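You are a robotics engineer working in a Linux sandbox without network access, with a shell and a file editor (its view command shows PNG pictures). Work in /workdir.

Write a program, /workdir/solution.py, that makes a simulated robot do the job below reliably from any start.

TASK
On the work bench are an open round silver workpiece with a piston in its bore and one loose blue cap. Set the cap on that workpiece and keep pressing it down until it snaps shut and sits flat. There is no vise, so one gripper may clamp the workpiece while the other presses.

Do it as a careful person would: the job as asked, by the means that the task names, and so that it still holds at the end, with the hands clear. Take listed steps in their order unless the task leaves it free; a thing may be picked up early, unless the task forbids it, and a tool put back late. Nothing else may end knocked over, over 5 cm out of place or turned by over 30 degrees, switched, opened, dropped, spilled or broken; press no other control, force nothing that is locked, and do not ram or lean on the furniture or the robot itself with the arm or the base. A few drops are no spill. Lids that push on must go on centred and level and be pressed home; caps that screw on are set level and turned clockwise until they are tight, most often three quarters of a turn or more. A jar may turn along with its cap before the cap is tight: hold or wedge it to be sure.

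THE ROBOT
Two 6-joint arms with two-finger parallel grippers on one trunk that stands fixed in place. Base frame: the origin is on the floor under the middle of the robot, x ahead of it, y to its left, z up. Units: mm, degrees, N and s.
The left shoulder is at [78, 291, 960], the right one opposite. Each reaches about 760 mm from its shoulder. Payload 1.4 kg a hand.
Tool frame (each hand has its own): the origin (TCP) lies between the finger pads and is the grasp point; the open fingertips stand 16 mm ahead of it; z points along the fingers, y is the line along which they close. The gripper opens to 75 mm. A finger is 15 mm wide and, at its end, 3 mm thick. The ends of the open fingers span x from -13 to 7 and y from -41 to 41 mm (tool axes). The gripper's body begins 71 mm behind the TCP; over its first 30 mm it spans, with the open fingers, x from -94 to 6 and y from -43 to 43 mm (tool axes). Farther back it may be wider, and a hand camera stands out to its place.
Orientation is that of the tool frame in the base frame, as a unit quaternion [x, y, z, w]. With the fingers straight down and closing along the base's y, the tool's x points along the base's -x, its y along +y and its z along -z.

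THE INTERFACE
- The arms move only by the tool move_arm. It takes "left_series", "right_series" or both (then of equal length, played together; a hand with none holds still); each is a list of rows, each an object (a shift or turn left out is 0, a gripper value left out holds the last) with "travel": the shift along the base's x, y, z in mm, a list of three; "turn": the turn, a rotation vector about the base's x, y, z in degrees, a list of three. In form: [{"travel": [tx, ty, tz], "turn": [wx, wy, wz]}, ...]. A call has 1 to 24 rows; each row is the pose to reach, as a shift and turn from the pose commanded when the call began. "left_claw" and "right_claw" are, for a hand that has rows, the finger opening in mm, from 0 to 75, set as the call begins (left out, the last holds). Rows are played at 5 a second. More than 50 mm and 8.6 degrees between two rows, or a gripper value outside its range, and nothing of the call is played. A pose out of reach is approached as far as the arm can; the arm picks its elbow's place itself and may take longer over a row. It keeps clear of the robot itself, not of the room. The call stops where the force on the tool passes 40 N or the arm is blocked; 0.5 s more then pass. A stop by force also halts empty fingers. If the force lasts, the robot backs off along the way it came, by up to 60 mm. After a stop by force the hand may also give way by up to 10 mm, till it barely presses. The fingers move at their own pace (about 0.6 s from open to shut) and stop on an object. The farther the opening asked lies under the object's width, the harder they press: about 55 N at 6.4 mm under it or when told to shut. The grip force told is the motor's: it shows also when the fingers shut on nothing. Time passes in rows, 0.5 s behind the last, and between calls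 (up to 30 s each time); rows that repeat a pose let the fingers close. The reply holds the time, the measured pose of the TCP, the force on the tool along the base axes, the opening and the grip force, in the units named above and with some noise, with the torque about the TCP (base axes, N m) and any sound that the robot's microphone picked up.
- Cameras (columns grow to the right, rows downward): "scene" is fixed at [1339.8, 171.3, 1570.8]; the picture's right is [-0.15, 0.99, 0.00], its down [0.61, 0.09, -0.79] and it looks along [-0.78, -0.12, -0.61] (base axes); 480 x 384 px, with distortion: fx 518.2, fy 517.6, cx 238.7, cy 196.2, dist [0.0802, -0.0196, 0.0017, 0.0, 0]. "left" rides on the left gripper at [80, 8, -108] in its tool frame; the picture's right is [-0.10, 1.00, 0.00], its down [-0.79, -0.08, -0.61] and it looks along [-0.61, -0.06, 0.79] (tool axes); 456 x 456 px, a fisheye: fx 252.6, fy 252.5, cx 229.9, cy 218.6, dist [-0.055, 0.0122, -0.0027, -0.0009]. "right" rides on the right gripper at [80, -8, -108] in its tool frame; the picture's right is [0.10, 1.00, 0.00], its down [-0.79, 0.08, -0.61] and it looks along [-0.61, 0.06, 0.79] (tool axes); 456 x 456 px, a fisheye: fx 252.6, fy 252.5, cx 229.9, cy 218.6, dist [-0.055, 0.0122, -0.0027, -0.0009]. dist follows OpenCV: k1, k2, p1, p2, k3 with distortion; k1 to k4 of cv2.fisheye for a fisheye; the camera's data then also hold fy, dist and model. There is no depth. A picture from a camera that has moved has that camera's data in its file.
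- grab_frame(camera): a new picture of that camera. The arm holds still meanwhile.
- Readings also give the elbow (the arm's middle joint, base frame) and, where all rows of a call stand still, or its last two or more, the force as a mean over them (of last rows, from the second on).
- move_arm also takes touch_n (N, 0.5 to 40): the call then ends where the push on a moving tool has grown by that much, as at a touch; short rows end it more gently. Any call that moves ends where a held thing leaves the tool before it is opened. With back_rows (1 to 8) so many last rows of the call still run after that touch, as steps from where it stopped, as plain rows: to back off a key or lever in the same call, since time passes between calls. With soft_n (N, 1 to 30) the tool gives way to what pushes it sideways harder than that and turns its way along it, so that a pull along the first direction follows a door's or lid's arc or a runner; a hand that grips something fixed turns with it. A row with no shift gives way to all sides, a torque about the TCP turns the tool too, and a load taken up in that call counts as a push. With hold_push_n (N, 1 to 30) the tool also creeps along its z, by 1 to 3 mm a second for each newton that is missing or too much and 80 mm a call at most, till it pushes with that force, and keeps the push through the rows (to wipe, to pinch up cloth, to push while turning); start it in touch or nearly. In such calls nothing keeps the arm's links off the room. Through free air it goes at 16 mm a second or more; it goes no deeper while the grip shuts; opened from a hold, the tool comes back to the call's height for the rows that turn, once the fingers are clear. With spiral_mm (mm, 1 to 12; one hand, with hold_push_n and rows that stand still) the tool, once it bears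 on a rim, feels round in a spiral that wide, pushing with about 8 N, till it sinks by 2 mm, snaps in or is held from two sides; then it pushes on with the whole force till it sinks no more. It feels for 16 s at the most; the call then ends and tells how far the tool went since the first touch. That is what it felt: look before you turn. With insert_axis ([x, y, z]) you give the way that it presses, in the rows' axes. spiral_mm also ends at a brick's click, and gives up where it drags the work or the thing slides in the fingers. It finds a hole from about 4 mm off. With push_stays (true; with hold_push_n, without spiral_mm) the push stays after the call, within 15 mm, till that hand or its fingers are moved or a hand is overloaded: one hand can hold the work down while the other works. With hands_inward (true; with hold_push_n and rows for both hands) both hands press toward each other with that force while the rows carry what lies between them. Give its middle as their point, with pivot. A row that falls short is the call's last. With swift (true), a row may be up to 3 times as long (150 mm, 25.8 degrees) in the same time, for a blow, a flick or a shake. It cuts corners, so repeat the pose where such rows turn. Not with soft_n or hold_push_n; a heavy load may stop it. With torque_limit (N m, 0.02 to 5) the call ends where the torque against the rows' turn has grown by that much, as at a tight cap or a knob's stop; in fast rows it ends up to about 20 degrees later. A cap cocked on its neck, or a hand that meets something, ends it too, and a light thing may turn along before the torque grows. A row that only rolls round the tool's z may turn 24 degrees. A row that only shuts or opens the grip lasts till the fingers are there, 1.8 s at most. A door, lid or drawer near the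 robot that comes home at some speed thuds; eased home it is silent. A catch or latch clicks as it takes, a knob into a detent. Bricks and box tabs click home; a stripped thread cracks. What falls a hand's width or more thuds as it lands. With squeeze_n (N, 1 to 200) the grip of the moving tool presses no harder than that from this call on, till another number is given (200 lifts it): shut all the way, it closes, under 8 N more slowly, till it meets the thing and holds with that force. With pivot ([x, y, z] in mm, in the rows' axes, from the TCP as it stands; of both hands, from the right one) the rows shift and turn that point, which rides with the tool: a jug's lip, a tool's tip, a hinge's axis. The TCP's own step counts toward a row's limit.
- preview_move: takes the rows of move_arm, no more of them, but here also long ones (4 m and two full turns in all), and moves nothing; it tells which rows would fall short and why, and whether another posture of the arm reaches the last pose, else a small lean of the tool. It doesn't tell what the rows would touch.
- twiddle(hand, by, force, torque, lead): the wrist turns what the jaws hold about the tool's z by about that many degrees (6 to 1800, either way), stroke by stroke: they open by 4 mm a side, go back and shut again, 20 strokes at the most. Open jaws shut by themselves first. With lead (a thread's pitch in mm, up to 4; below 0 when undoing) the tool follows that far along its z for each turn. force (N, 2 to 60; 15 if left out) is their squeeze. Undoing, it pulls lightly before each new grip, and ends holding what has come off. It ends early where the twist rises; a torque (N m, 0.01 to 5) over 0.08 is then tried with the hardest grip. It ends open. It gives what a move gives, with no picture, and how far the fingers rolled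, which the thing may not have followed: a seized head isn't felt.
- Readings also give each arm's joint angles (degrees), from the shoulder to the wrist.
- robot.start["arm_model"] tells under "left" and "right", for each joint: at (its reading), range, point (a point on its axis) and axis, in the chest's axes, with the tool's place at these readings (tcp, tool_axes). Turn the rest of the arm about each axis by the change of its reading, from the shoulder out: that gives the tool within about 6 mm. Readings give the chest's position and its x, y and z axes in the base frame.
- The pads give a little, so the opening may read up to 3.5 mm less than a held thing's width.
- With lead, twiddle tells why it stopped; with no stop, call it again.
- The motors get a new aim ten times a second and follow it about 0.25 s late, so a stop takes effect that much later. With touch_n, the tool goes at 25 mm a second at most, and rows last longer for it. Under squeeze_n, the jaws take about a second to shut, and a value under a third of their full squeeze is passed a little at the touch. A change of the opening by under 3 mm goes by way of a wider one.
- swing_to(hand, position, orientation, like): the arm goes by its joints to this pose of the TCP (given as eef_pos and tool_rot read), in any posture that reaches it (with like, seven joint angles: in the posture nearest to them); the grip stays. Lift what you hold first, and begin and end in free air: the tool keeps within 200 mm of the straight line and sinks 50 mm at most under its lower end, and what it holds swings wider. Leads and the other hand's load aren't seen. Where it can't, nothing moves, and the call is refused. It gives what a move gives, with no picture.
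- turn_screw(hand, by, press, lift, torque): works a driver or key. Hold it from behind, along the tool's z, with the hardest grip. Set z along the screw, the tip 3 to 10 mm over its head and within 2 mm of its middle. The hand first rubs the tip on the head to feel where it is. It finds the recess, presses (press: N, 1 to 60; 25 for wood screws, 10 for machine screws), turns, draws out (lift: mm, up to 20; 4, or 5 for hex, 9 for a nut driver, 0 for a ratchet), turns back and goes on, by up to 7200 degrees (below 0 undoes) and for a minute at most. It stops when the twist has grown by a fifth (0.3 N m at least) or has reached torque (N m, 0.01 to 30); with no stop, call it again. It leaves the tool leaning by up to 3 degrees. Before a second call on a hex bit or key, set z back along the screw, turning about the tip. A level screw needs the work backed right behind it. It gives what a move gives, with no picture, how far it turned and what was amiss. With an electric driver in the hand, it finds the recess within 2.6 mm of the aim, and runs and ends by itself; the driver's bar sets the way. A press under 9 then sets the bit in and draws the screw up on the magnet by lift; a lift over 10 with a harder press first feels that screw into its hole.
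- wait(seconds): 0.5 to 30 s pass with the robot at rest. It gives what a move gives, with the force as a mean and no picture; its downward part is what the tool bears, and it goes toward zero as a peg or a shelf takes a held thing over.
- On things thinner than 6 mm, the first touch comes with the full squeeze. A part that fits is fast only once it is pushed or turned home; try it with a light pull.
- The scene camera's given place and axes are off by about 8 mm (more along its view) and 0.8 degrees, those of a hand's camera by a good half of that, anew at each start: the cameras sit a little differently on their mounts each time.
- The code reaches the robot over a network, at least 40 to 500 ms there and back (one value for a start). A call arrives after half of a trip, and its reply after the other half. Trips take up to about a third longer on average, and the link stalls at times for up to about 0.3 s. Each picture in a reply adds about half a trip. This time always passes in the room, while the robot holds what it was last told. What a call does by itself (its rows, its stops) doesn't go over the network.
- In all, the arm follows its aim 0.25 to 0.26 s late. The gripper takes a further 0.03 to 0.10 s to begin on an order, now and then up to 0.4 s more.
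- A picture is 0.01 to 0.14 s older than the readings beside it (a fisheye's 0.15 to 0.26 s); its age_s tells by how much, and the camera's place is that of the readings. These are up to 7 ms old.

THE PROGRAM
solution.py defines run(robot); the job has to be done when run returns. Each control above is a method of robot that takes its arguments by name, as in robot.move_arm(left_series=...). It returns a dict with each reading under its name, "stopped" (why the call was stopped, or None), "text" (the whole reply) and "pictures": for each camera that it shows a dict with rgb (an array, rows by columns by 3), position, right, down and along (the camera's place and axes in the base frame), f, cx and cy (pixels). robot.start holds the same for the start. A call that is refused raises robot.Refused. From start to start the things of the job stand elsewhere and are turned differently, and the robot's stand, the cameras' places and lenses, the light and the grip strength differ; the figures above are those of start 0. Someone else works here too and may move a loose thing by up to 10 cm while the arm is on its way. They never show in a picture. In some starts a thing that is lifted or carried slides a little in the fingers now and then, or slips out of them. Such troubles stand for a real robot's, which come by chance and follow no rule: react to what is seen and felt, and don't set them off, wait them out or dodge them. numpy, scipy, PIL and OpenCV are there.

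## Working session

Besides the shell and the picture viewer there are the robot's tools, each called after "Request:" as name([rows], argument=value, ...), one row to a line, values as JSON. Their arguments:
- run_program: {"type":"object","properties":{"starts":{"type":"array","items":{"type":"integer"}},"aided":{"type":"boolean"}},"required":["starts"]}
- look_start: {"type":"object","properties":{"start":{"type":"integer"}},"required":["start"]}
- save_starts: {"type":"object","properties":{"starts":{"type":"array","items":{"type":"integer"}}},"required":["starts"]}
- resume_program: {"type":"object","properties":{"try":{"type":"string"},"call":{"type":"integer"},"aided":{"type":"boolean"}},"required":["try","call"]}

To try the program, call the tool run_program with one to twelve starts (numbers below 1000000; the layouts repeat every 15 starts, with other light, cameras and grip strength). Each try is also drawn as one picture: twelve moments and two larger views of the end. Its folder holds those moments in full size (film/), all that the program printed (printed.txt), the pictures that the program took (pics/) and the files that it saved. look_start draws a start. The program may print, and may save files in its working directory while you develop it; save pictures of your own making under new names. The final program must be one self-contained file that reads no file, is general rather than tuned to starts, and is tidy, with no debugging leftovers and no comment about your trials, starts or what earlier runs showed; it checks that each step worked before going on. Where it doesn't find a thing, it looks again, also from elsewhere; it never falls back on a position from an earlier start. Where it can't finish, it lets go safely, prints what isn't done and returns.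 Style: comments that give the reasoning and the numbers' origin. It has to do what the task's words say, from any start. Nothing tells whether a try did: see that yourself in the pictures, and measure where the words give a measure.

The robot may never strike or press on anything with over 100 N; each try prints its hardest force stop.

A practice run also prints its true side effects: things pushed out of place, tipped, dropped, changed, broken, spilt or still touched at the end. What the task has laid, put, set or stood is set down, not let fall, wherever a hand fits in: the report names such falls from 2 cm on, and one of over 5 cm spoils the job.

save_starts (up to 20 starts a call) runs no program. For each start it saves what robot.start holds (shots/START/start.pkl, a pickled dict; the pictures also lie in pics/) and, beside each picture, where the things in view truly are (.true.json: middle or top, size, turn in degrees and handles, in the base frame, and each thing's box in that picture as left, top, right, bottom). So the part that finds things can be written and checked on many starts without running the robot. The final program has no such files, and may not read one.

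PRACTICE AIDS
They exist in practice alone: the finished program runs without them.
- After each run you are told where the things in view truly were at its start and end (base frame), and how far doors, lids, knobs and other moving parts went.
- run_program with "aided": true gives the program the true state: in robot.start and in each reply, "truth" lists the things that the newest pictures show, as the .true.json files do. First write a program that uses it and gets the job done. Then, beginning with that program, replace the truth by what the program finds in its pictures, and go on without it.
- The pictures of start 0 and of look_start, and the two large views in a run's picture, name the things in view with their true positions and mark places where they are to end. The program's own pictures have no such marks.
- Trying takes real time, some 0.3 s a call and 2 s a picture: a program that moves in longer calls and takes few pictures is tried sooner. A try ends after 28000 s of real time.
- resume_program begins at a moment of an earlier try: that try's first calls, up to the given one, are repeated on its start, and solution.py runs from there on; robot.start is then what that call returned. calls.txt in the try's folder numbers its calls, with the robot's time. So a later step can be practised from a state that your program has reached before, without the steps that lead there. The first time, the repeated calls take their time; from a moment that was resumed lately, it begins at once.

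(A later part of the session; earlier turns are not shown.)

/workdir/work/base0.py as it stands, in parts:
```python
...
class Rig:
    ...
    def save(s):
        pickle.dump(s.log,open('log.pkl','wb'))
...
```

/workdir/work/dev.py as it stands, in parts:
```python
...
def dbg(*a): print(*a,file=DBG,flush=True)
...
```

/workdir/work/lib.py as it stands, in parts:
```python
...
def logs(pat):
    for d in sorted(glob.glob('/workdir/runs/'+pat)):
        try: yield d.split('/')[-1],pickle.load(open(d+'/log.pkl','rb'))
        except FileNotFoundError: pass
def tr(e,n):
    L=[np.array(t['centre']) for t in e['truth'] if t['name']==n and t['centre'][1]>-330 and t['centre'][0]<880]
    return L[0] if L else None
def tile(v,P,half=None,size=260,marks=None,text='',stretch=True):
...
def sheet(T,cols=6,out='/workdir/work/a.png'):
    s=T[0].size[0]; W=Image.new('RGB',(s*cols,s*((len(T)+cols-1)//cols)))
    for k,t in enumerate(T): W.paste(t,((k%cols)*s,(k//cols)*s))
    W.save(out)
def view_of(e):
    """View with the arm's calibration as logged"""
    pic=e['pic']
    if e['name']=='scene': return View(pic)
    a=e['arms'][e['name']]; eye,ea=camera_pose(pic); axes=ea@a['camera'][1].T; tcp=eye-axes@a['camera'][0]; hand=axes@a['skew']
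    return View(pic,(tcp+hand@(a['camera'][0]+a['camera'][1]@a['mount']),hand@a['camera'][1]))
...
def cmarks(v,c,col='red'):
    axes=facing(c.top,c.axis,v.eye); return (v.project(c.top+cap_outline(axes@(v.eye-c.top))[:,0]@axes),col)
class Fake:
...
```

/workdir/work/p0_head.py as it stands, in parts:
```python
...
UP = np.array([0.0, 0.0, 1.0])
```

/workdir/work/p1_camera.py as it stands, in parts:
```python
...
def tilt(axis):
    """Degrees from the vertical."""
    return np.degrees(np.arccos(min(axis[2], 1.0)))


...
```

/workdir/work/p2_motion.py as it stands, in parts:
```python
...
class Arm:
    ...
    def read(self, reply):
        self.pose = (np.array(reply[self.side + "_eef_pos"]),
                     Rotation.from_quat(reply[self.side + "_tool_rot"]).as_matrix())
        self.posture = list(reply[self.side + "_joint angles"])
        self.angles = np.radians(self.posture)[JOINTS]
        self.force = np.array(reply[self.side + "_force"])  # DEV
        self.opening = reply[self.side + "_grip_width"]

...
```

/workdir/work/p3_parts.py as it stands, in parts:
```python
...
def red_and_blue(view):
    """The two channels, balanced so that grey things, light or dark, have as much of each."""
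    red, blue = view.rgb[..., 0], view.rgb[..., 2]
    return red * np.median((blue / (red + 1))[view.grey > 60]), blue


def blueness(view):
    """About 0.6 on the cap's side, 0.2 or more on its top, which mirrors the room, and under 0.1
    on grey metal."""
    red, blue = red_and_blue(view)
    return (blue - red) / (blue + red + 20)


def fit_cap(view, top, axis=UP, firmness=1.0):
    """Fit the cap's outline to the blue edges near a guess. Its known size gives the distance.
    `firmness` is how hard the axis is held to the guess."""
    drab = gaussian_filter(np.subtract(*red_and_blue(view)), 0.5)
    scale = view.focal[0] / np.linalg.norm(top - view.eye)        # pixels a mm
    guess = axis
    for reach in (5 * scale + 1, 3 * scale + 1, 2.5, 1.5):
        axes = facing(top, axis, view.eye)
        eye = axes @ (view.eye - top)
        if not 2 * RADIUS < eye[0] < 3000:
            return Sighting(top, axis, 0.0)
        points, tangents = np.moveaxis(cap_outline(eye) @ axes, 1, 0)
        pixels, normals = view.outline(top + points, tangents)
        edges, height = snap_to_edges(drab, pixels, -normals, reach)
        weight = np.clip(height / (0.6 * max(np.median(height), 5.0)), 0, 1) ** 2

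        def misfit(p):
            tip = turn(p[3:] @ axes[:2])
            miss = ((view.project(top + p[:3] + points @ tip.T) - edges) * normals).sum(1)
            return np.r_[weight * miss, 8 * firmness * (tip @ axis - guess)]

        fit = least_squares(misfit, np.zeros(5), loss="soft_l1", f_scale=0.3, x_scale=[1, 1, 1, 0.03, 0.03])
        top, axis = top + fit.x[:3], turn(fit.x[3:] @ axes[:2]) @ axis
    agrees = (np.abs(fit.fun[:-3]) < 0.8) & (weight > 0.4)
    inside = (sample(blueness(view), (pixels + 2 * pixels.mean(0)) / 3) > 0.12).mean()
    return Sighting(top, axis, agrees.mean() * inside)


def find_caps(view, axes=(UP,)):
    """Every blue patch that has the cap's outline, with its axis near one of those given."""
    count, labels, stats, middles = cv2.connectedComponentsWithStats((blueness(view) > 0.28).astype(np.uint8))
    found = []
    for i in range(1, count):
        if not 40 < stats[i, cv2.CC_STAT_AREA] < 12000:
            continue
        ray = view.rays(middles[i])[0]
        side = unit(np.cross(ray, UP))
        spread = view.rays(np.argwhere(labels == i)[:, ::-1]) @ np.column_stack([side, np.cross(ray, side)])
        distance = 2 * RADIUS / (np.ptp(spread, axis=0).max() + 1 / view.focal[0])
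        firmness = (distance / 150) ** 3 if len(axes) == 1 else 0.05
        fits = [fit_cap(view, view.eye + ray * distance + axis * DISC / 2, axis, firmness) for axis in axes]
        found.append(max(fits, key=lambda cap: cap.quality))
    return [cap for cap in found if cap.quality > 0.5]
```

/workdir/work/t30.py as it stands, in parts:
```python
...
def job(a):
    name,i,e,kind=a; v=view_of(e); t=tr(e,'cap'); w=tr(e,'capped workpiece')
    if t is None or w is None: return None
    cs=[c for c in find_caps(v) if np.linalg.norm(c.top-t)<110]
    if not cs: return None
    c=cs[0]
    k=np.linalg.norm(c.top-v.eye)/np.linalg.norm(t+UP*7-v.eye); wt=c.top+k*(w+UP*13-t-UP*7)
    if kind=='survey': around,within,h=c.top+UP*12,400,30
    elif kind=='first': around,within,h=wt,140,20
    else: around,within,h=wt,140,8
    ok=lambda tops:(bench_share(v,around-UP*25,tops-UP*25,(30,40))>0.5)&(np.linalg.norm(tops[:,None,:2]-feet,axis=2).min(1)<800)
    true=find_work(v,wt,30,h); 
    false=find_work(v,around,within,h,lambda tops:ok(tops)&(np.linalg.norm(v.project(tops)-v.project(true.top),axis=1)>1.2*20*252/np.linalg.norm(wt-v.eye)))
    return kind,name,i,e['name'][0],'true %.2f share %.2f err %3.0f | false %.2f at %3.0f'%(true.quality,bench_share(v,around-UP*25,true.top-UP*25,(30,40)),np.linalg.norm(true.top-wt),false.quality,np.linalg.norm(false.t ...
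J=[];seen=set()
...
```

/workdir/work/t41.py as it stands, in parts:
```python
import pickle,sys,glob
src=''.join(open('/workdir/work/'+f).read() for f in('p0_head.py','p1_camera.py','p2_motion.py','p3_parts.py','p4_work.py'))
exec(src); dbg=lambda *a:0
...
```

View /workdir/work/a.png

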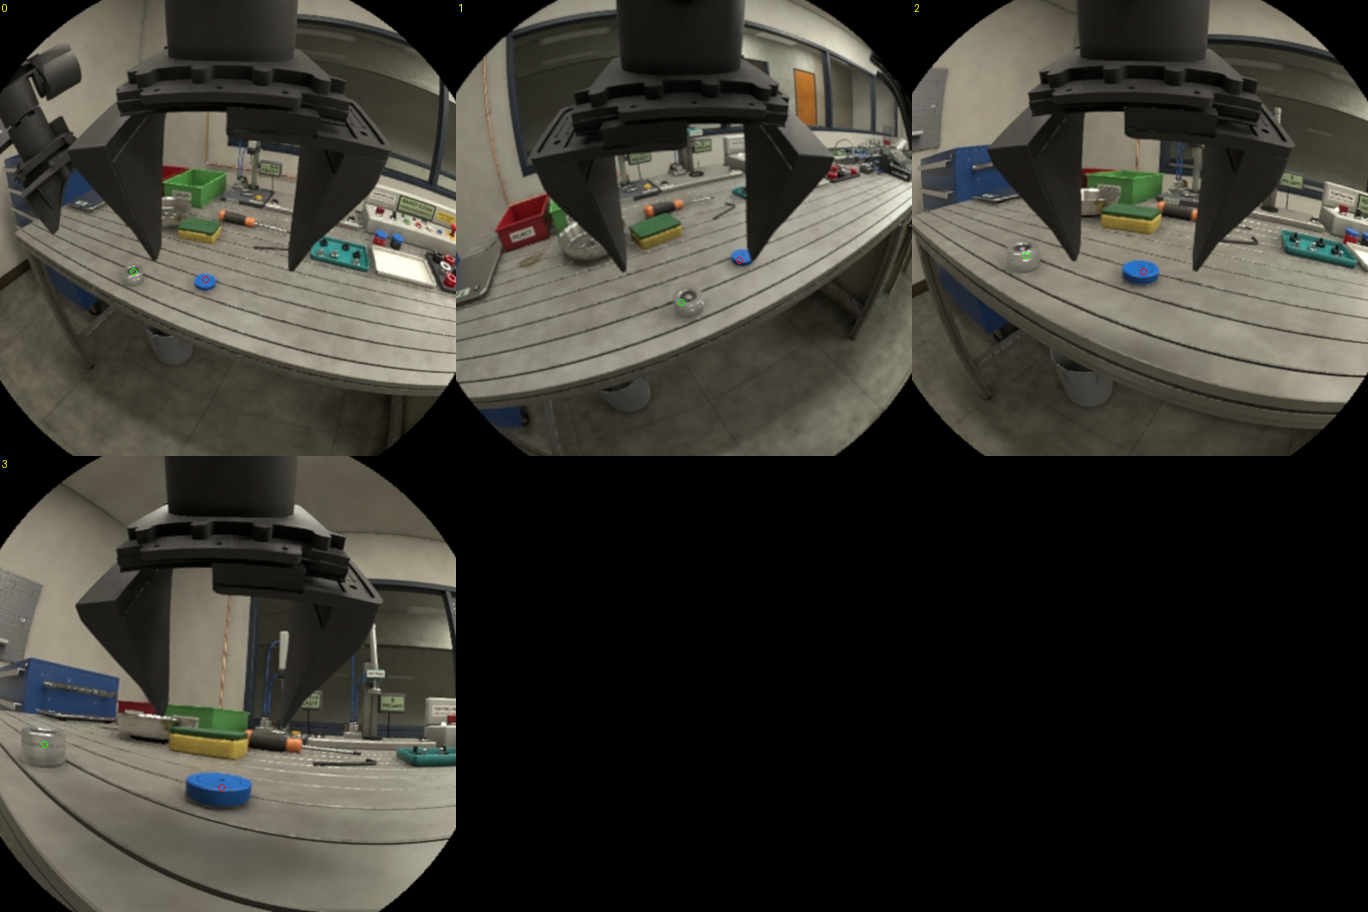

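```bash
cd /workdir/work && cat > t51.py <<'E'
import re,glob,os,numpy as np
n=0
for d in sorted(glob.glob('/workdir/runs/0[2-9]*'))+sorted(glob.glob('/workdir/runs/1*')):
    f=d+'/dbg.txt'
    if not os.path.exists(f): continue
    prev=None
    for l in open(f):
        if l.startswith(('sag','landed','DROP')) or 'cap [' in l: prev=None if not l.startswith('landed') else 'x'
        if 'left the tool' in l and 'setback' in l: print(os.path.basename(d),'LEFT', prev)
        m=re.search(r'held \[(.*?)\] \[(.*?)\] ([\d.]+)(?: depth ([-\d.]+))?',l)
        if m and not isinstance(prev,str):
            h=np.array(m.group(1).split(),float); n+=1
            if prev is not None and np.linalg.norm(h-prev[0])>1.8: print(os.path.basename(d),prev,'->',h,m.group(2),m.group(3),m.group(4))
            prev=(h,m.group(4))
print(n)
E
python3 t51.py; for r in 042_start55 049_start60; do grep -B9 -m1 "left the tool" ../runs/$r/dbg.txt | cut -c1-140; done
```

```text
024_start1 (array([-3.5, -0.8,  9.7]), '11.3') -> [-2.4 -0.4  8.3] 0.1 0.4 0.87 11.4
024_start1 (array([-2.7, -0.4,  8.4]), '11.6') -> [ 0.4 -0.6  3.5] 1.4 0.  0.79 12.3
024_start1 (array([ 0.4, -0.6,  3.5]), '12.3') -> [-1.7 -0.1  7.1] 0.2 0.5 0.86 11.7
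024_start1 (array([-1.7, -0.1,  7.1]), '11.7') -> [0.7 0.7 2.7]  1.8 -0.7 0.77 12.4
024_start1 (array([0.7, 0.7, 2.7]), '12.4') -> [-2.  -0.1  7.3] -0.9  0.5 0.75 11.7
024_start1 (array([-2. , -0.1,  7.3]), '11.7') -> [-0.2  0.5  4.3]  0.8 -0.1 0.79 12.1
024_start1 (array([-0.2,  0.5,  4.3]), '12.1') -> [-2.4 -0.4  7.9] -1.2  0.6 0.74 11.7
024_start1 (array([-1.8, -0.1,  7.2]), '11.5') -> [ 3.2  1.5 -1.4]  2.5 -1.9 0.66 12.6
024_start1 (array([ 3.2,  1.5, -1.4]), '12.6') -> [-2.1 -0.1  7.4] -2.3  0.9 0.82 11.7
024_start1 (array([-1.3,  0.1,  6.2]), '11.9') -> [-2.4 -0.3  7.8] -3.2  0.9 0.81 11.7
024_start10 (array([-4.5, -0.7, 15.9]), '8.2') -> [-0.   0.1  9. ] -5.1 -2.  1.00 9.1
024_start10 (array([-0. ,  0.1,  9. ]), '9.1') -> [-2.4  0.2  8.3] -10.4  -4.4 0.67 11.3
024_start13 (array([-1. , -0.4, 10.4]), '9.0') -> [ 1.2 -0.4 12.5] -0.3 -0.5 0.90 5.9
025_start25 (array([ 0.3, -0.1, 12.5]), '6.7') -> [2.9 0.1 9.2] -10.9  -3.8 0.92 6.6
025_start25 (array([ 2.1, -0.1, 10.9]), '6.3') -> [4.  0.2 7.7] -0.4 -0.3 0.91 6.9
025_start29 (array([-1.8, -0.1, 12.8]), '8.1') -> [ 2.8  0.1 11.8] -4.3 -2.3 0.77 5.1
030_start25 (array([0.5, 0.2, 7. ]), '9.3') -> [-0.7  0.2  8.5] -1.6 -1.2 0.79 9.6
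031_start25 (array([-0.6,  0.1, 12.9]), '7.2') -> [ 1.8  0.2 10.1] -6.7 -2.7 0.85 6.9
031_start29 (array([ 2.3, -0.3, 10.9]), '6.0') -> [5.7 0.2 6. ] -5.7 -3.  0.85 6.2
031_start29 (array([5.3, 0.1, 6.6]), '6.1') -> [4.4 0.1 4.6] -5.6 -3.9 0.81 8.1
031_start29 (array([4.4, 0.1, 4.6]), '8.1') -> [4.8 0.1 6.5] -1.  -0.3 0.66 6.0
036_start40 (array([-3. , -0.8, 14.9]), '7.7') -> [0.5 0.1 9.6] -6.1 -2.8 0.92 8.2
036_start46 LEFT (array([ 3.6, -0.5,  7.4]), '7.1')
036_start50 (array([-2.7, -1.1, 16. ]), '6.8') -> [2.2 0.1 9.5] -0.2 -0.3 0.84 7.0
036_start50 (array([ 0.9, -0.2, 11.3]), '6.9') -> [-0.5 -0.6 13.5]  0.8 -0.4 0.71 6.7
036_start54 (array([ 4.3, -0.1,  8.5]), '6.8') -> [ 5.6  0.1 10.8]  0.3 -1.1 1.00 4.3
042_start55 LEFT (array([ 2. ,  0.1, 11.9]), '5.5')
044_start48 (array([ 2.4, -0.1, 10. ]), '7.0') -> [ 4.8 -0.3 10.9] -7.1 -7.2 0.72 5.1
044_start48 (array([ 4.8, -0.3, 10.9]), '5.1') -> [ 2.3 -0.1  9.8] -0.1  0.1 0.97 7.1
044_start48 (array([ 2.4, -0.1,  9.9]), '7.0') -> [ 3.9 -0.2 11.1] -6.  -5.8 0.82 5.2
044_start48 (array([ 3.9, -0.2, 11.1]), '5.2') -> [ 2.2 -0.1 10.1] -0.3 -0.2 0.94 7.0
044_start55 (array([ 1. ,  0.1, 11.9]), '6.5') -> [ 2.3  0.  10.3] -9.  -2.9 0.83 6.4
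044_start55 (array([ 0.1, -0.1, 11.5]), '7.4') -> [ 1.4 -0.1  9.7] -11.3  -3.8 0.57 7.6
044_start55 LEFT (array([ 1.6,  0.4, 13.7]), '5.0')
045_start12 (array([-1.4, -0.6, 13.1]), '7.6') -> [1.6 0.  9.4] 0.8 0.6 0.80 7.6
045_start14 (array([ 1.5, -0.3, 11.7]), '6.2') -> [3.4 0.1 9.1] -6.8 -3.2 0.87 6.4
045_start5 (array([-4.1, -1. , 16.1]), '7.8') -> [0.9 0.1 9. ] 1.5 0.1 0.76 8.3
045_start7 (array([ 3. , -0.2,  9.7]), '6.7') -> [ 3.1 -0.2 11.8] 3.9 1.7 0.97 5.0
046_start5 (array([ 0.7, -0.6, 10.6]), '7.5') -> [ 3.5 -0.1  6.9] -0.9 -0.  0.90 7.5
046_start5 (array([ 4.5, -0.3, 10.5]), '4.5') -> [ 6.3 -0.2  8.7] -3.9 -1.2 1.00 4.6
046_start6 (array([-0.6, -0.3, 12.8]), '6.8') -> [1.7 0.  9.1] 1.3 1.2 0.93 7.9
046_start7 (array([ 5.3, -0.3,  8.2]), '6.5') -> [ 5.1 -0.3 10.7] 3.5 1.7 0.93 4.3
046_start7 (array([ 0.5, -1.4, 12. ]), '6.5') -> [ 3.9 -0.3  6.3] 3.4 1.  1.00 8.8
047_start10 (array([ 1.5, -0.3, 13.4]), '5.1') -> [ 3.3 -0.1 10.8] -8.9 -3.3 0.92 5.3
047_start10 (array([-1.5, -0.8, 18.2]), '4.7') -> [ 3.   0.  10.9] -5.8 -1.8 0.98 5.4
047_start8 (array([5.9, 0. , 6.9]), '7.2') -> [ 4.  -0.1 12.8] 4.2 2.  0.99 3.7
047_start9 (array([ 2.9,  0.2, 13.4]), '4.1') -> [ 2.5 -0.  11.4] -7.  -4.3 0.86 5.7
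049_start60 LEFT (array([5.5, 0.2, 8.5]), '4.6')
049_start70 (array([ 2.1, -0.1, 13.2]), '4.8') -> [ 5.1  0.  11. ] -7.1 -3.2 0.88 3.8
049_start74 (array([ 0.2, -0. , 10.5]), '8.0') -> [1.8 0.  9.1] -5.4 -4.5 0.90 7.6
685
  t 57.4 r at [ 701.8 -137.7  850.3] err [ -3.4  -1.5 -17.2] [-0.3  1.9 -0. ] F [ 0.  -0.5 -2.6] w 38.7 q3 69
  t 60.7 r at [735.6 -57.5 859.5] err [ 1.9 -1.4  7. ] [ 0.3 -0.3 -0.2] F [-8.8 -3.8  0.7] w 38.7 q3 39
  t 62.2 r at [735.6 -57.3 859.3] err [ 2.5 -1.7 11.4] [ 0.4 -0.6 -0.2] F [ 0.6 -0.6  1.6] w 38.7 q3 39
  t 63.7 r at [733.1 -57.6 848.7] err [ 0.6 -2.3  6.7] [ 0.2 -0.3 -0.2] F [-5.2 -2.5  2. ] w 38.7 q3 40
  t 65.0 r at [733.1 -57.4 848.9] err [ 0.4 -2.6  4.4] [ 0.2 -0.2 -0.2] F [-7.7 -3.6  1. ] w 38.7 q3 40
  t 66.5 r at [734.  -57.  851.3] err [ 1.1 -2.6  3. ] [ 0.1 -0.1 -0.1] F [-7.8 -4.  -0.1] w 38.7 q3 40
[pic 8] held [ 2.   0.1 11.9] [-2.2 -0.3] 0.94 depth 5.5
work [724.1  -0.3 814.7] 0.51 (array([724.1,  -0.3, 814.7]), '0.51')
  t 72.3 r at [713.7  -7.4 851.7] err [ 1.8 -4.3  3.4] [ 0.1 -0.  -0.4] F [8.2 3.6 0.1] w 9.7 q3 40
!! stopped in row 9 (right hand): the held thing left the tool; the commanded pose is now the measured one ['stopped in row 9 (right hand): 
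grip miss [0.6 0.9 1.2]
  t 83.4 r at [713.  -30.6 806.9] err [-0.7 -0.2 -3.3] [ 0.1  0.1 -0.1] F [ 4.7  1.9 -0.2] w 38.3 q3 30
sag [1.2 0.6 2.2]
[pic 11] held [5.5 0.2 8.5] [ 0.4 -0.3] 0.70 depth 4.6
  t 87.7 r at [710.6 -31.9 834.3] err [ -2.   -0.4 -13.2] [-0.4  0.9 -0. ] F [ 4.6  1.8 -2.1] w 38.3 q3 27
  t 89.6 r at [710.2 -32.  841.1] err [ -3.   -0.7 -12.4] [-0.5  1.4 -0. ] F [-0.3 -0.7 -1.2] w 38.3 q3 25
  t 91.3 r at [711.4 -31.9 845.6] err [ -2.6  -0.8 -12.1] [-0.5  1.2 -0. ] F [ 0.1 -0.3 -2.6] w 38.3 q3 25
spot [646.8  51.7 783.2]
  t 94.5 r at [681.8  30.1 850.5] err [ 14.9 -32.8  -7.2] [-0.3  0.6 -3. ] F [-8.  -5.2  0.2] w 9.8 q3 29
!! stopped in row 11 (right hand): the held thing left the tool; the commanded pose is now the measured one ['stopped in row 11 (right hand)
```

```bash
cd /workdir/work && cat > t52.py <<'E'
import re,glob,os,sys,numpy as np
R=[]
for d in sorted(sum([glob.glob('/workdir/runs/'+p) for p in sys.argv[1:]],[])):
    f=d+'/dbg.txt'
    if not os.path.exists(f): continue
    L=None; seq=[]; sag=None
    def flush():
        if len(seq)>=2 and L:
            s,c=np.sin(np.radians(L)),np.cos(np.radians(L))
            ps=[(16-h[2])*s-(6-h[0])*c for h,_,_ in seq]
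            pa=np.median(ps[1:4]); da=np.median([x[1] for x in seq[1:4]])
            R.append((os.path.basename(d),L,sag,ps[0],pa,seq[0][1],da,seq[0][2],cq))
    for l in open(f):
        m=re.search(r'lean least ([\d.]+) wanted ([\d.]+)',l)
        if m: flush(); seq=[]; L=min(max(float(m.group(1)),min(float(m.group(2)),52)),63); cq=cq0
        m=re.search(r'cap \[.*?\] \[.*?\] ([\d.]+) skew',l)
        if m: cq0=float(m.group(1))
        m=re.search(r'  t [\d.]+ ([lr]) at \[(.*?)\]',l)
        if m: at=np.array(m.group(2).split(),float); h=at[:2]-[78,291 if m.group(1)=='l' else -291]; h/=np.linalg.norm(h)
        m=re.match(r'sag \[(.*?)\]',l)
        if m: flush(); seq=[]; v=np.array(m.group(1).split(),float); sag=(2+v[:2]@h,5.6-v[2])
        if l.startswith(('landed','DROP')): flush(); seq=[]; L=None
        m=re.search(r'held \[(.*?)\] \[(.*?)\] ([\d.]+) depth ([-\d.]+)',l)
        if m: seq.append((np.array(m.group(1).split(),float),float(m.group(4)),float(m.group(3))))
    flush()
for r in R: print('%-12s L %.0f  p pred %.1f first %.1f air %.1f | d pred %.1f first %.1f air %.1f | overlap %.1f q %.2f capq %.2f'%(r[0],r[1],r[2][0],r[3],r[4],r[2][1],r[5],r[6],r[6]-max(r[4]/np.tan(np.radians(r[1])),-r[4]*np.tan(np.radians(r[1]))),r[7],r[8]))
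A=np.array([[r[1],r[2][0]-r[4],r[3]-r[4],r[2][1]-r[6],r[5]-r[6]] for r in R])
for name,k in(('lean<48',A[:,0]<48),('lean>=48',A[:,0]>=48)): print(name,k.sum(),'mean',A[k].mean(0).round(1),'sd',A[k].std(0).round(1))
E
python3 t52.py '036*' '04[2-9]*' | awk 'NR%2==0 || /^lean/'
```

```text
036_start41  L 52  p pred 1.4 first 6.2 air 7.0 | d pred 5.3 first 6.0 air 6.0 | overlap 0.5 q 0.83 capq 0.88
036_start46  L 52  p pred 1.6 first 2.7 air 2.3 | d pred 5.3 first 5.2 air 4.9 | overlap 3.1 q 0.89 capq 0.83
036_start51  L 42  p pred 2.3 first 2.1 air 1.2 | d pred 5.0 first 6.0 air 5.8 | overlap 4.5 q 1.00 capq 1.00
036_start54  L 40  p pred 2.4 first 3.5 air 3.0 | d pred 5.8 first 6.8 air 4.3 | overlap 0.7 q 1.00 capq 1.00
042_start55  L 52  p pred 0.9 first 0.9 air 0.8 | d pred 6.6 first 5.7 air 5.5 | overlap 4.9 q 0.79 capq 0.77
044_start48  L 42  p pred 0.6 first 1.0 air 1.3 | d pred 6.4 first 6.7 air 6.8 | overlap 5.4 q 0.92 capq 1.00
044_start54  L 40  p pred 1.0 first 2.1 air 1.9 | d pred 5.8 first 6.8 air 6.8 | overlap 4.5 q 1.00 capq 1.00
044_start54  L 44  p pred 1.3 first 2.0 air 1.8 | d pred 6.7 first 7.9 air 7.7 | overlap 5.9 q 1.00 capq 1.00
044_start55  L 52  p pred 0.8 first -0.1 air 2.1 | d pred 5.9 first 7.4 air 7.6 | overlap 5.9 q 0.57 capq 0.88
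045_start14  L 52  p pred 1.1 first 0.6 air 3.8 | d pred 5.4 first 6.2 air 6.4 | overlap 3.4 q 0.84 capq 0.84
045_start2   L 32  p pred -0.4 first -1.6 air -2.1 | d pred 6.7 first 5.9 air 4.9 | overlap 3.6 q 1.00 capq 1.00
045_start4   L 38  p pred 0.8 first 0.8 air 0.1 | d pred 4.7 first 5.0 air 4.8 | overlap 4.7 q 1.00 capq 1.00
045_start6   L 46  p pred 2.1 first 3.1 air 3.6 | d pred 5.0 first 6.2 air 6.3 | overlap 2.8 q 1.00 capq 0.94
045_start8   L 44  p pred 1.2 first 0.9 air 0.4 | d pred 6.5 first 6.1 air 6.0 | overlap 5.6 q 0.99 capq 1.00
046_start2   L 32  p pred 3.7 first 2.9 air 2.7 | d pred 5.6 first 5.6 air 5.0 | overlap 0.7 q 1.00 capq 1.00
046_start2   L 32  p pred 1.1 first 0.8 air 0.7 | d pred 7.2 first 6.2 air 5.9 | overlap 4.8 q 0.99 capq 0.98
046_start3   L 39  p pred -0.2 first -0.8 air -0.5 | d pred 4.5 first 5.0 air 5.1 | overlap 4.7 q 0.82 capq 0.91
046_start4   L 32  p pred 2.4 first 2.4 air 2.5 | d pred 3.8 first 4.5 air 4.4 | overlap 0.4 q 0.90 capq 0.86
046_start5   L 52  p pred 2.6 first 3.4 air 4.8 | d pred 3.6 first 4.5 air 4.4 | overlap 0.6 q 0.76 capq 0.77
046_start6   L 37  p pred 1.1 first 0.5 air 1.1 | d pred 6.1 first 6.9 air 7.2 | overlap 5.7 q 0.80 capq 0.83
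046_start7   L 38  p pred 1.2 first -1.9 air 4.3 | d pred 6.2 first 6.5 air 8.8 | overlap 3.2 q 0.83 capq 0.79
046_start9   L 40  p pred 0.8 first 1.7 air 1.4 | d pred 7.0 first 7.0 air 6.9 | overlap 5.2 q 1.00 capq 1.00
047_start10  L 56  p pred -1.1 first -6.1 air 3.9 | d pred 4.5 first 4.7 air 5.6 | overlap 2.9 q 0.77 capq 0.80
047_start12  L 33  p pred 1.1 first 0.2 air 0.5 | d pred 4.6 first 5.1 air 5.2 | overlap 4.4 q 0.88 capq 0.88
047_start8   L 44  p pred 1.2 first 6.2 air 0.8 | d pred 4.1 first 7.2 air 3.7 | overlap 2.9 q 0.55 capq 1.00
047_start9   L 42  p pred 1.5 first 1.8 air 1.3 | d pred 5.7 first 6.0 air 5.7 | overlap 4.2 q 0.88 capq 1.00
049_start61  L 52  p pred -0.1 first 1.6 air 2.0 | d pred 5.8 first 7.5 air 7.4 | overlap 5.9 q 0.83 capq 0.71
049_start71  L 52  p pred 2.0 first 2.1 air 3.1 | d pred 5.5 first 6.6 air 6.6 | overlap 4.2 q 0.88 capq 0.78
049_start74  L 52  p pred 1.8 first 0.8 air 1.9 | d pred 5.8 first 8.0 air 7.6 | overlap 6.2 q 0.76 capq 0.90
lean<48 37 mean [40.3 -0.1  0.1 -0.2  0.3] sd [4.8 0.9 1.7 1.  0.9]
lean>=48 22 mean [52.  -1.7 -2.8 -0.9  0. ] sd [0.9 1.5 2.9 0.9 0.4]
```

```bash
cd /workdir/work && cat > t53.py <<'E'
# collect survey / first-look pictures of distinct starts
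from lib import *
D={}
for name,L in logs('0[3-9]*'):
    st=int(name.split('start')[1].split('_')[0])
    if len(L)<5 or not L[0]['truth'] and not L[1]['truth'] or 'survey' not in L[0]['tag'] or 'pick' not in L[2]['tag']: continue
    D[st]=L[:5]
pickle.dump(D,open('first.pkl','wb')); print(len(D),sorted(D))
E
python3 t53.py; cat > t54.py <<'E'
from lib import *
D=pickle.load(open('first.pkl','rb')); R=[]
for st,L in sorted(D.items()):
    C=[tr(e,'cap') for e in L if tr(e,'cap') is not None][0]+UP*6.5
    for i,e in enumerate(L):
        if i<2: e['arms'][e['name']]['mount']=L[2]['arms'][e['name']]['mount']
        v=view_of(e); caps=[c for c in find_caps(v) if np.linalg.norm(c.top-C)<110]
        if not caps: R.append((st,i,np.linalg.norm(C-v.eye),np.nan,0,0,0)); continue
        c=max(caps,key=lambda c:c.quality); d=np.linalg.norm(C-v.eye)
        R.append((st,i,d,np.linalg.norm(c.top-v.eye)/d,c.quality,tilt(c.axis),np.degrees(np.arcsin((v.eye-C)[2]/d))))
R=np.array(R); np.set_printoptions(precision=2)
for lo,hi in((100,150),(150,200),(200,280),(280,380),(380,440),(440,600)):
    k=(R[:,2]>lo)&(R[:,2]<=hi); ok=k&np.isfinite(R[:,3])
    if ok.any(): print(lo,hi,'n',k.sum(),'found',ok.sum(),'ratio',np.percentile(R[ok,3],[0,10,50,90,100]),'q',np.percentile(R[ok,4],[0,10,50]),'elev %.0f'%R[ok,6].mean(),'tilt %.1f'%R[ok,5].mean())
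E
python3 t54.py
```

```text
34 [0, 2, 3, 4, 5, 6, 7, 8, 9, 10, 12, 13, 14, 17, 25, 29, 40, 41, 45, 46, 48, 50, 51, 52, 53, 54, 55, 60, 61, 70, 71, 73, 74, 75]
100 150 n 52 found 52 ratio [0.99 1.01 1.03 1.08 1.11] q [0.77 0.81 0.99] elev 20 tilt 1.2
150 200 n 14 found 14 ratio [0.99 1.   1.02 1.05 1.07] q [0.83 0.94 0.98] elev 30 tilt 1.4
200 280 n 31 found 31 ratio [1.01 1.02 1.05 1.09 1.2 ] q [0.8  0.88 0.92] elev 38 tilt 4.6
280 380 n 27 found 27 ratio [1.04 1.05 1.07 1.1  1.13] q [0.86 0.89 1.  ] elev 43 tilt 7.0
380 440 n 27 found 25 ratio [1.06 1.08 1.15 1.18 1.24] q [0.75 0.79 0.92] elev 38 tilt 1.8
440 600 n 19 found 15 ratio [1.1  1.12 1.16 1.2  1.23] q [0.54 0.77 0.92] elev 35 tilt 0.2
```

```bash
cd /workdir/work && cat > t55.py <<'E'
from lib import *
D=pickle.load(open('first.pkl','rb')); T=[]
for st in (60,71,41,53):
    L=D[st]; C=[tr(e,'cap') for e in L if tr(e,'cap') is not None][0]+UP*6.5
    for i in (0,2,4):
        e=L[i]
        if i<2: e['arms'][e['name']]['mount']=L[2]['arms'][e['name']]['mount']
        v=view_of(e); c=max([c for c in find_caps(v) if np.linalg.norm(c.top-C)<110],key=lambda c:c.quality); d=np.linalg.norm(C-v.eye)
        T.append(tile(v,c.top-UP*5,marks=[cmarks(v,c)],text='%d d %.0f r %.2f'%(st,d,np.linalg.norm(c.top-v.eye)/d),half=int(30*252/d),stretch=False))
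        drab=-np.subtract(*red_and_blue(v)); T.append(tile(Fake(v,np.clip(drab*1.5+30,0,255)),c.top-UP*5,marks=[cmarks(v,c)],half=int(30*252/d),stretch=False))
sheet(T,6)
E
python3 t55.py
```

```text
(no output)
```

View /workdir/work/a.png

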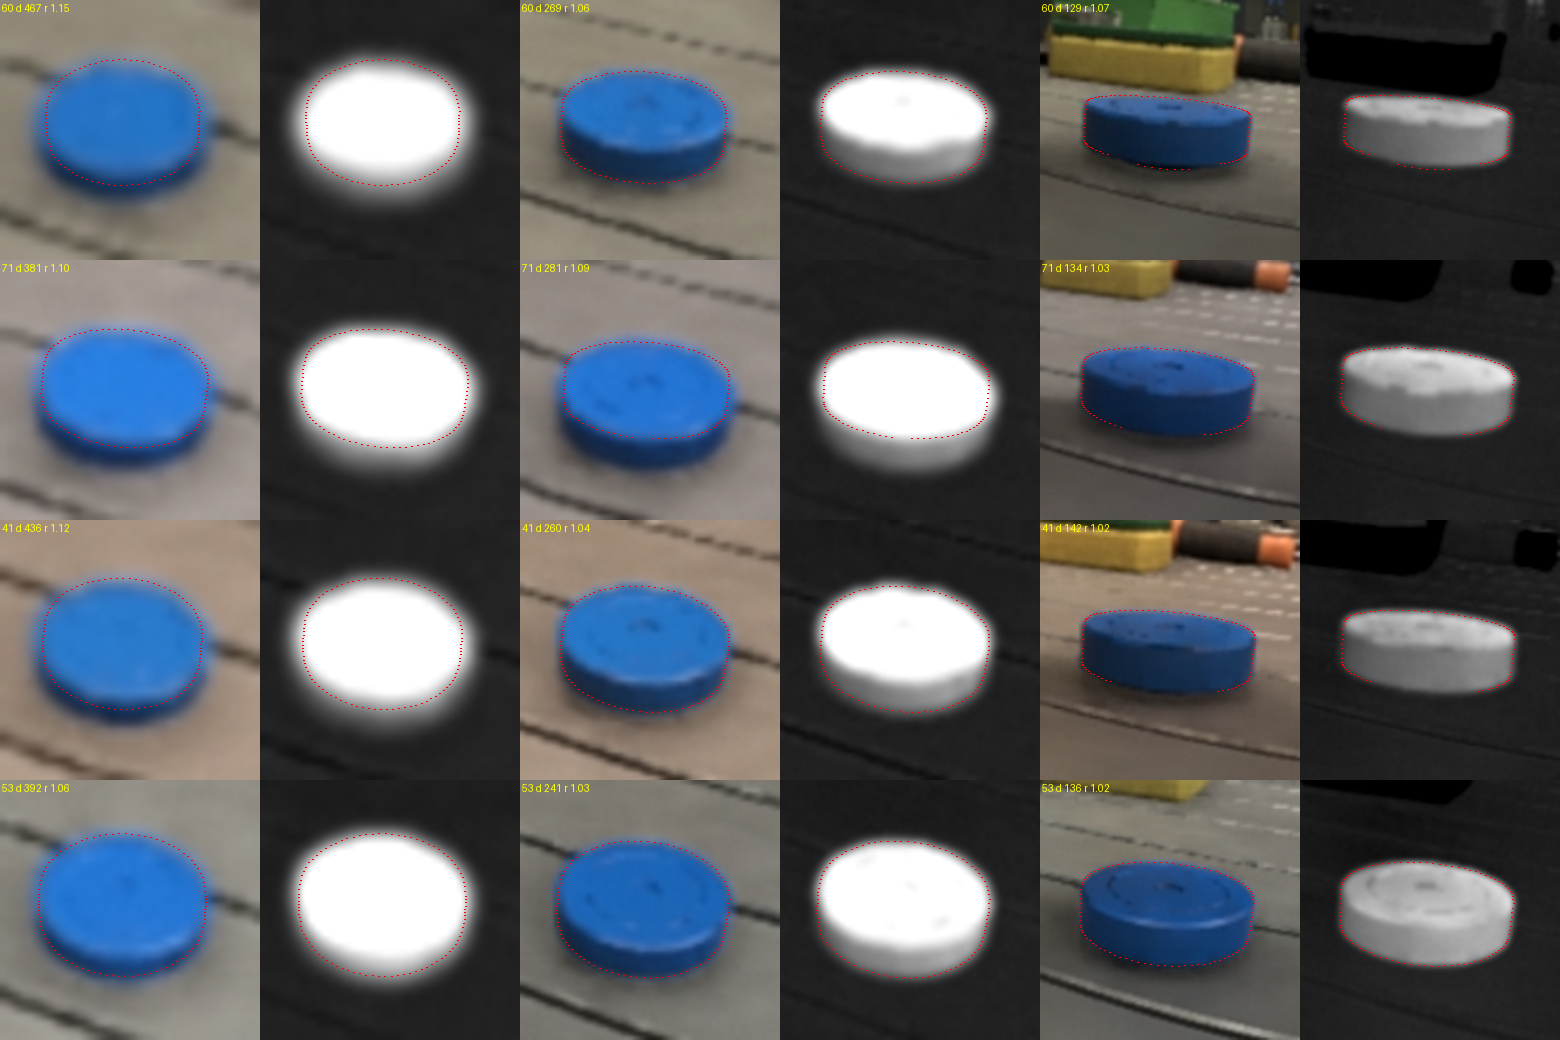

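```bash
cd /workdir/work && cat > t54.py <<'E'
from lib import *
import re
D=pickle.load(open('first.pkl','rb'))
src=open('p3_parts.py').read(); src=src[src.index('def fit_cap'):src.index('def find_caps')]
line='drab = gaussian_filter(np.subtract(*red_and_blue(view)), 0.5)'
V={'now':line,'blueness':'drab = gaussian_filter(-150*blueness(view), 0.5)',
   'sqrt':'r,b=red_and_blue(view); drab = gaussian_filter((r-b)/np.sqrt((r+b+20)/150), 0.5)',
   'p75':'r,b=red_and_blue(view); drab = gaussian_filter((r-b)/((r+b+20)/150)**0.75, 0.5)'}
for nm in sys.argv[1:]:
  exec(src.replace(line,V[nm])); R=[]; print(nm)
  for st,L in sorted(D.items()):
    C=[tr(e,'cap') for e in L if tr(e,'cap') is not None][0]+UP*6.5
    for i,e in enumerate(L):
        if i<2: e['arms'][e['name']]['mount']=L[2]['arms'][e['name']]['mount']
        v=view_of(e); al=find_caps(v); caps=[c for c in al if np.linalg.norm(c.top-C)<110]
        false=max([c.quality for c in al if np.linalg.norm(c.top-C)>=110 and c.top[2]<900 and c.top[0]<900] or [0])
        if not caps: R.append((st,i,np.linalg.norm(C-v.eye),np.nan,0,0,0,false)); continue
        c=max(caps,key=lambda c:c.quality); d=np.linalg.norm(C-v.eye)
        R.append((st,i,d,np.linalg.norm(c.top-v.eye)/d,c.quality,tilt(c.axis),np.degrees(np.arcsin((v.eye-C)[2]/d)),false))
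  R=np.array(R); np.set_printoptions(precision=2); np.save('R_%s.npy'%nm,R)
  for lo,hi in((100,150),(150,200),(200,280),(280,380),(380,440),(440,600)):
    k=(R[:,2]>lo)&(R[:,2]<=hi); ok=k&np.isfinite(R[:,3])
    if ok.any(): print(' ',lo,hi,'n',k.sum(),'found',ok.sum(),'ratio',np.percentile(R[ok,3],[0,10,50,90,100]),'q',np.percentile(R[ok,4],[0,10,50]),'tilt %.1f'%R[ok,5].mean(),'false %.2f'%R[k,7].max())
E
(python3 t54.py now blueness > o1.txt &  python3 t54.py sqrt p75 > o2.txt; wait); cat o1.txt o2.txt
```

```text
now
  100 150 n 52 found 52 ratio [0.99 1.01 1.03 1.08 1.11] q [0.77 0.81 0.99] tilt 1.2 false 0.82
  150 200 n 14 found 14 ratio [0.99 1.   1.02 1.05 1.07] q [0.83 0.94 0.98] tilt 1.4 false 0.76
  200 280 n 31 found 31 ratio [1.01 1.02 1.05 1.09 1.2 ] q [0.8  0.88 0.92] tilt 4.6 false 0.82
  280 380 n 27 found 27 ratio [1.04 1.05 1.07 1.1  1.13] q [0.86 0.89 1.  ] tilt 7.0 false 0.88
  380 440 n 27 found 25 ratio [1.06 1.08 1.15 1.18 1.24] q [0.75 0.79 0.92] tilt 1.8 false 0.97
  440 600 n 19 found 15 ratio [1.1  1.12 1.16 1.2  1.23] q [0.54 0.77 0.92] tilt 0.2 false 0.95
blueness
  100 150 n 52 found 52 ratio [0.99 1.01 1.03 1.08 1.11] q [0.77 0.81 0.99] tilt 1.2 false 0.82
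  150 200 n 14 found 14 ratio [0.99 1.   1.02 1.05 1.07] q [0.83 0.94 0.98] tilt 1.4 false 0.76
  200 280 n 31 found 31 ratio [1.01 1.02 1.05 1.09 1.2 ] q [0.8  0.88 0.92] tilt 4.6 false 0.82
  280 380 n 27 found 27 ratio [1.04 1.05 1.07 1.1  1.13] q [0.86 0.89 1.  ] tilt 7.0 false 0.88
  380 440 n 27 found 25 ratio [1.06 1.08 1.15 1.18 1.24] q [0.75 0.79 0.92] tilt 1.8 false 0.97
  440 600 n 19 found 15 ratio [1.1  1.12 1.16 1.2  1.23] q [0.54 0.77 0.92] tilt 0.2 false 0.95
sqrt
  100 150 n 52 found 52 ratio [0.99 1.01 1.03 1.08 1.11] q [0.77 0.81 0.99] tilt 1.2 false 0.82
  150 200 n 14 found 14 ratio [0.99 1.   1.02 1.05 1.07] q [0.83 0.94 0.98] tilt 1.4 false 0.76
  200 280 n 31 found 31 ratio [1.01 1.02 1.05 1.09 1.2 ] q [0.8  0.88 0.92] tilt 4.6 false 0.82
  280 380 n 27 found 27 ratio [1.04 1.05 1.07 1.1  1.13] q [0.86 0.89 1.  ] tilt 7.0 false 0.88
  380 440 n 27 found 25 ratio [1.06 1.08 1.15 1.18 1.24] q [0.75 0.79 0.92] tilt 1.8 false 0.97
  440 600 n 19 found 15 ratio [1.1  1.12 1.16 1.2  1.23] q [0.54 0.77 0.92] tilt 0.2 false 0.95
p75
  100 150 n 52 found 52 ratio [0.99 1.01 1.03 1.08 1.11] q [0.77 0.81 0.99] tilt 1.2 false 0.82
  150 200 n 14 found 14 ratio [0.99 1.   1.02 1.05 1.07] q [0.83 0.94 0.98] tilt 1.4 false 0.76
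  200 280 n 31 found 31 ratio [1.01 1.02 1.05 1.09 1.2 ] q [0.8  0.88 0.92] tilt 4.6 false 0.82
  280 380 n 27 found 27 ratio [1.04 1.05 1.07 1.1  1.13] q [0.86 0.89 1.  ] tilt 7.0 false 0.88
  380 440 n 27 found 25 ratio [1.06 1.08 1.15 1.18 1.24] q [0.75 0.79 0.92] tilt 1.8 false 0.97
  440 600 n 19 found 15 ratio [1.1  1.12 1.16 1.2  1.23] q [0.54 0.77 0.92] tilt 0.2 false 0.95
```

```bash
cd /workdir/work && sed -i 's/exec(src.replace(line,V\[nm\]));/import lib; exec(src.replace(line,V[nm]),lib.__dict__);/' t54.py && (python3 t54.py blueness > o1.txt &  python3 t54.py sqrt p75 > o2.txt; wait); cat o1.txt o2.txt
```

```text
blueness
  100 150 n 52 found 52 ratio [1.   1.02 1.03 1.09 1.12] q [0.85 0.99 1.  ] tilt 1.3 false 0.71
  150 200 n 14 found 14 ratio [1.   1.   1.03 1.06 1.07] q [0.97 0.98 1.  ] tilt 1.4 false 0.67
  200 280 n 31 found 31 ratio [1.01 1.02 1.04 1.07 1.21] q [0.95 0.97 0.99] tilt 1.6 false 0.81
  280 380 n 27 found 27 ratio [1.02 1.02 1.05 1.06 1.1 ] q [0.91 0.98 1.  ] tilt 1.3 false 0.81
  380 440 n 27 found 27 ratio [1.03 1.04 1.07 1.09 1.18] q [0.77 0.95 1.  ] tilt 0.3 false 0.80
  440 600 n 19 found 17 ratio [1.05 1.05 1.08 1.1  1.15] q [0.89 0.93 1.  ] tilt 0.0 false 0.67
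sqrt
  100 150 n 52 found 52 ratio [0.99 1.02 1.03 1.08 1.12] q [0.9  0.98 1.  ] tilt 1.2 false 0.79
  150 200 n 14 found 14 ratio [0.99 1.   1.03 1.05 1.07] q [0.94 0.98 1.  ] tilt 1.4 false 0.75
  200 280 n 31 found 31 ratio [1.01 1.02 1.03 1.07 1.2 ] q [0.92 0.96 0.98] tilt 1.6 false 0.80
  280 380 n 27 found 27 ratio [1.02 1.03 1.05 1.07 1.11] q [0.94 0.98 1.  ] tilt 0.9 false 0.80
  380 440 n 27 found 27 ratio [1.04 1.05 1.08 1.11 1.23] q [0.86 0.92 1.  ] tilt 0.2 false 0.78
  440 600 n 19 found 16 ratio [1.06 1.07 1.09 1.12 1.12] q [0.88 0.99 1.  ] tilt 0.0 false 0.94
p75
  100 150 n 52 found 52 ratio [0.99 1.02 1.03 1.08 1.12] q [0.91 1.   1.  ] tilt 1.2 false 0.75
  150 200 n 14 found 14 ratio [0.99 1.   1.03 1.05 1.07] q [0.98 0.98 1.  ] tilt 1.4 false 0.72
  200 280 n 31 found 31 ratio [1.01 1.02 1.03 1.07 1.21] q [0.96 0.97 0.99] tilt 1.6 false 0.81
  280 380 n 27 found 27 ratio [1.02 1.02 1.05 1.07 1.1 ] q [0.97 0.99 1.  ] tilt 1.1 false 0.80
  380 440 n 27 found 27 ratio [1.04 1.05 1.07 1.1  1.2 ] q [0.81 0.95 1.  ] tilt 0.3 false 0.80
  440 600 n 19 found 17 ratio [1.05 1.06 1.08 1.11 1.17] q [0.9  0.95 1.  ] tilt 0.0 false 0.67
```

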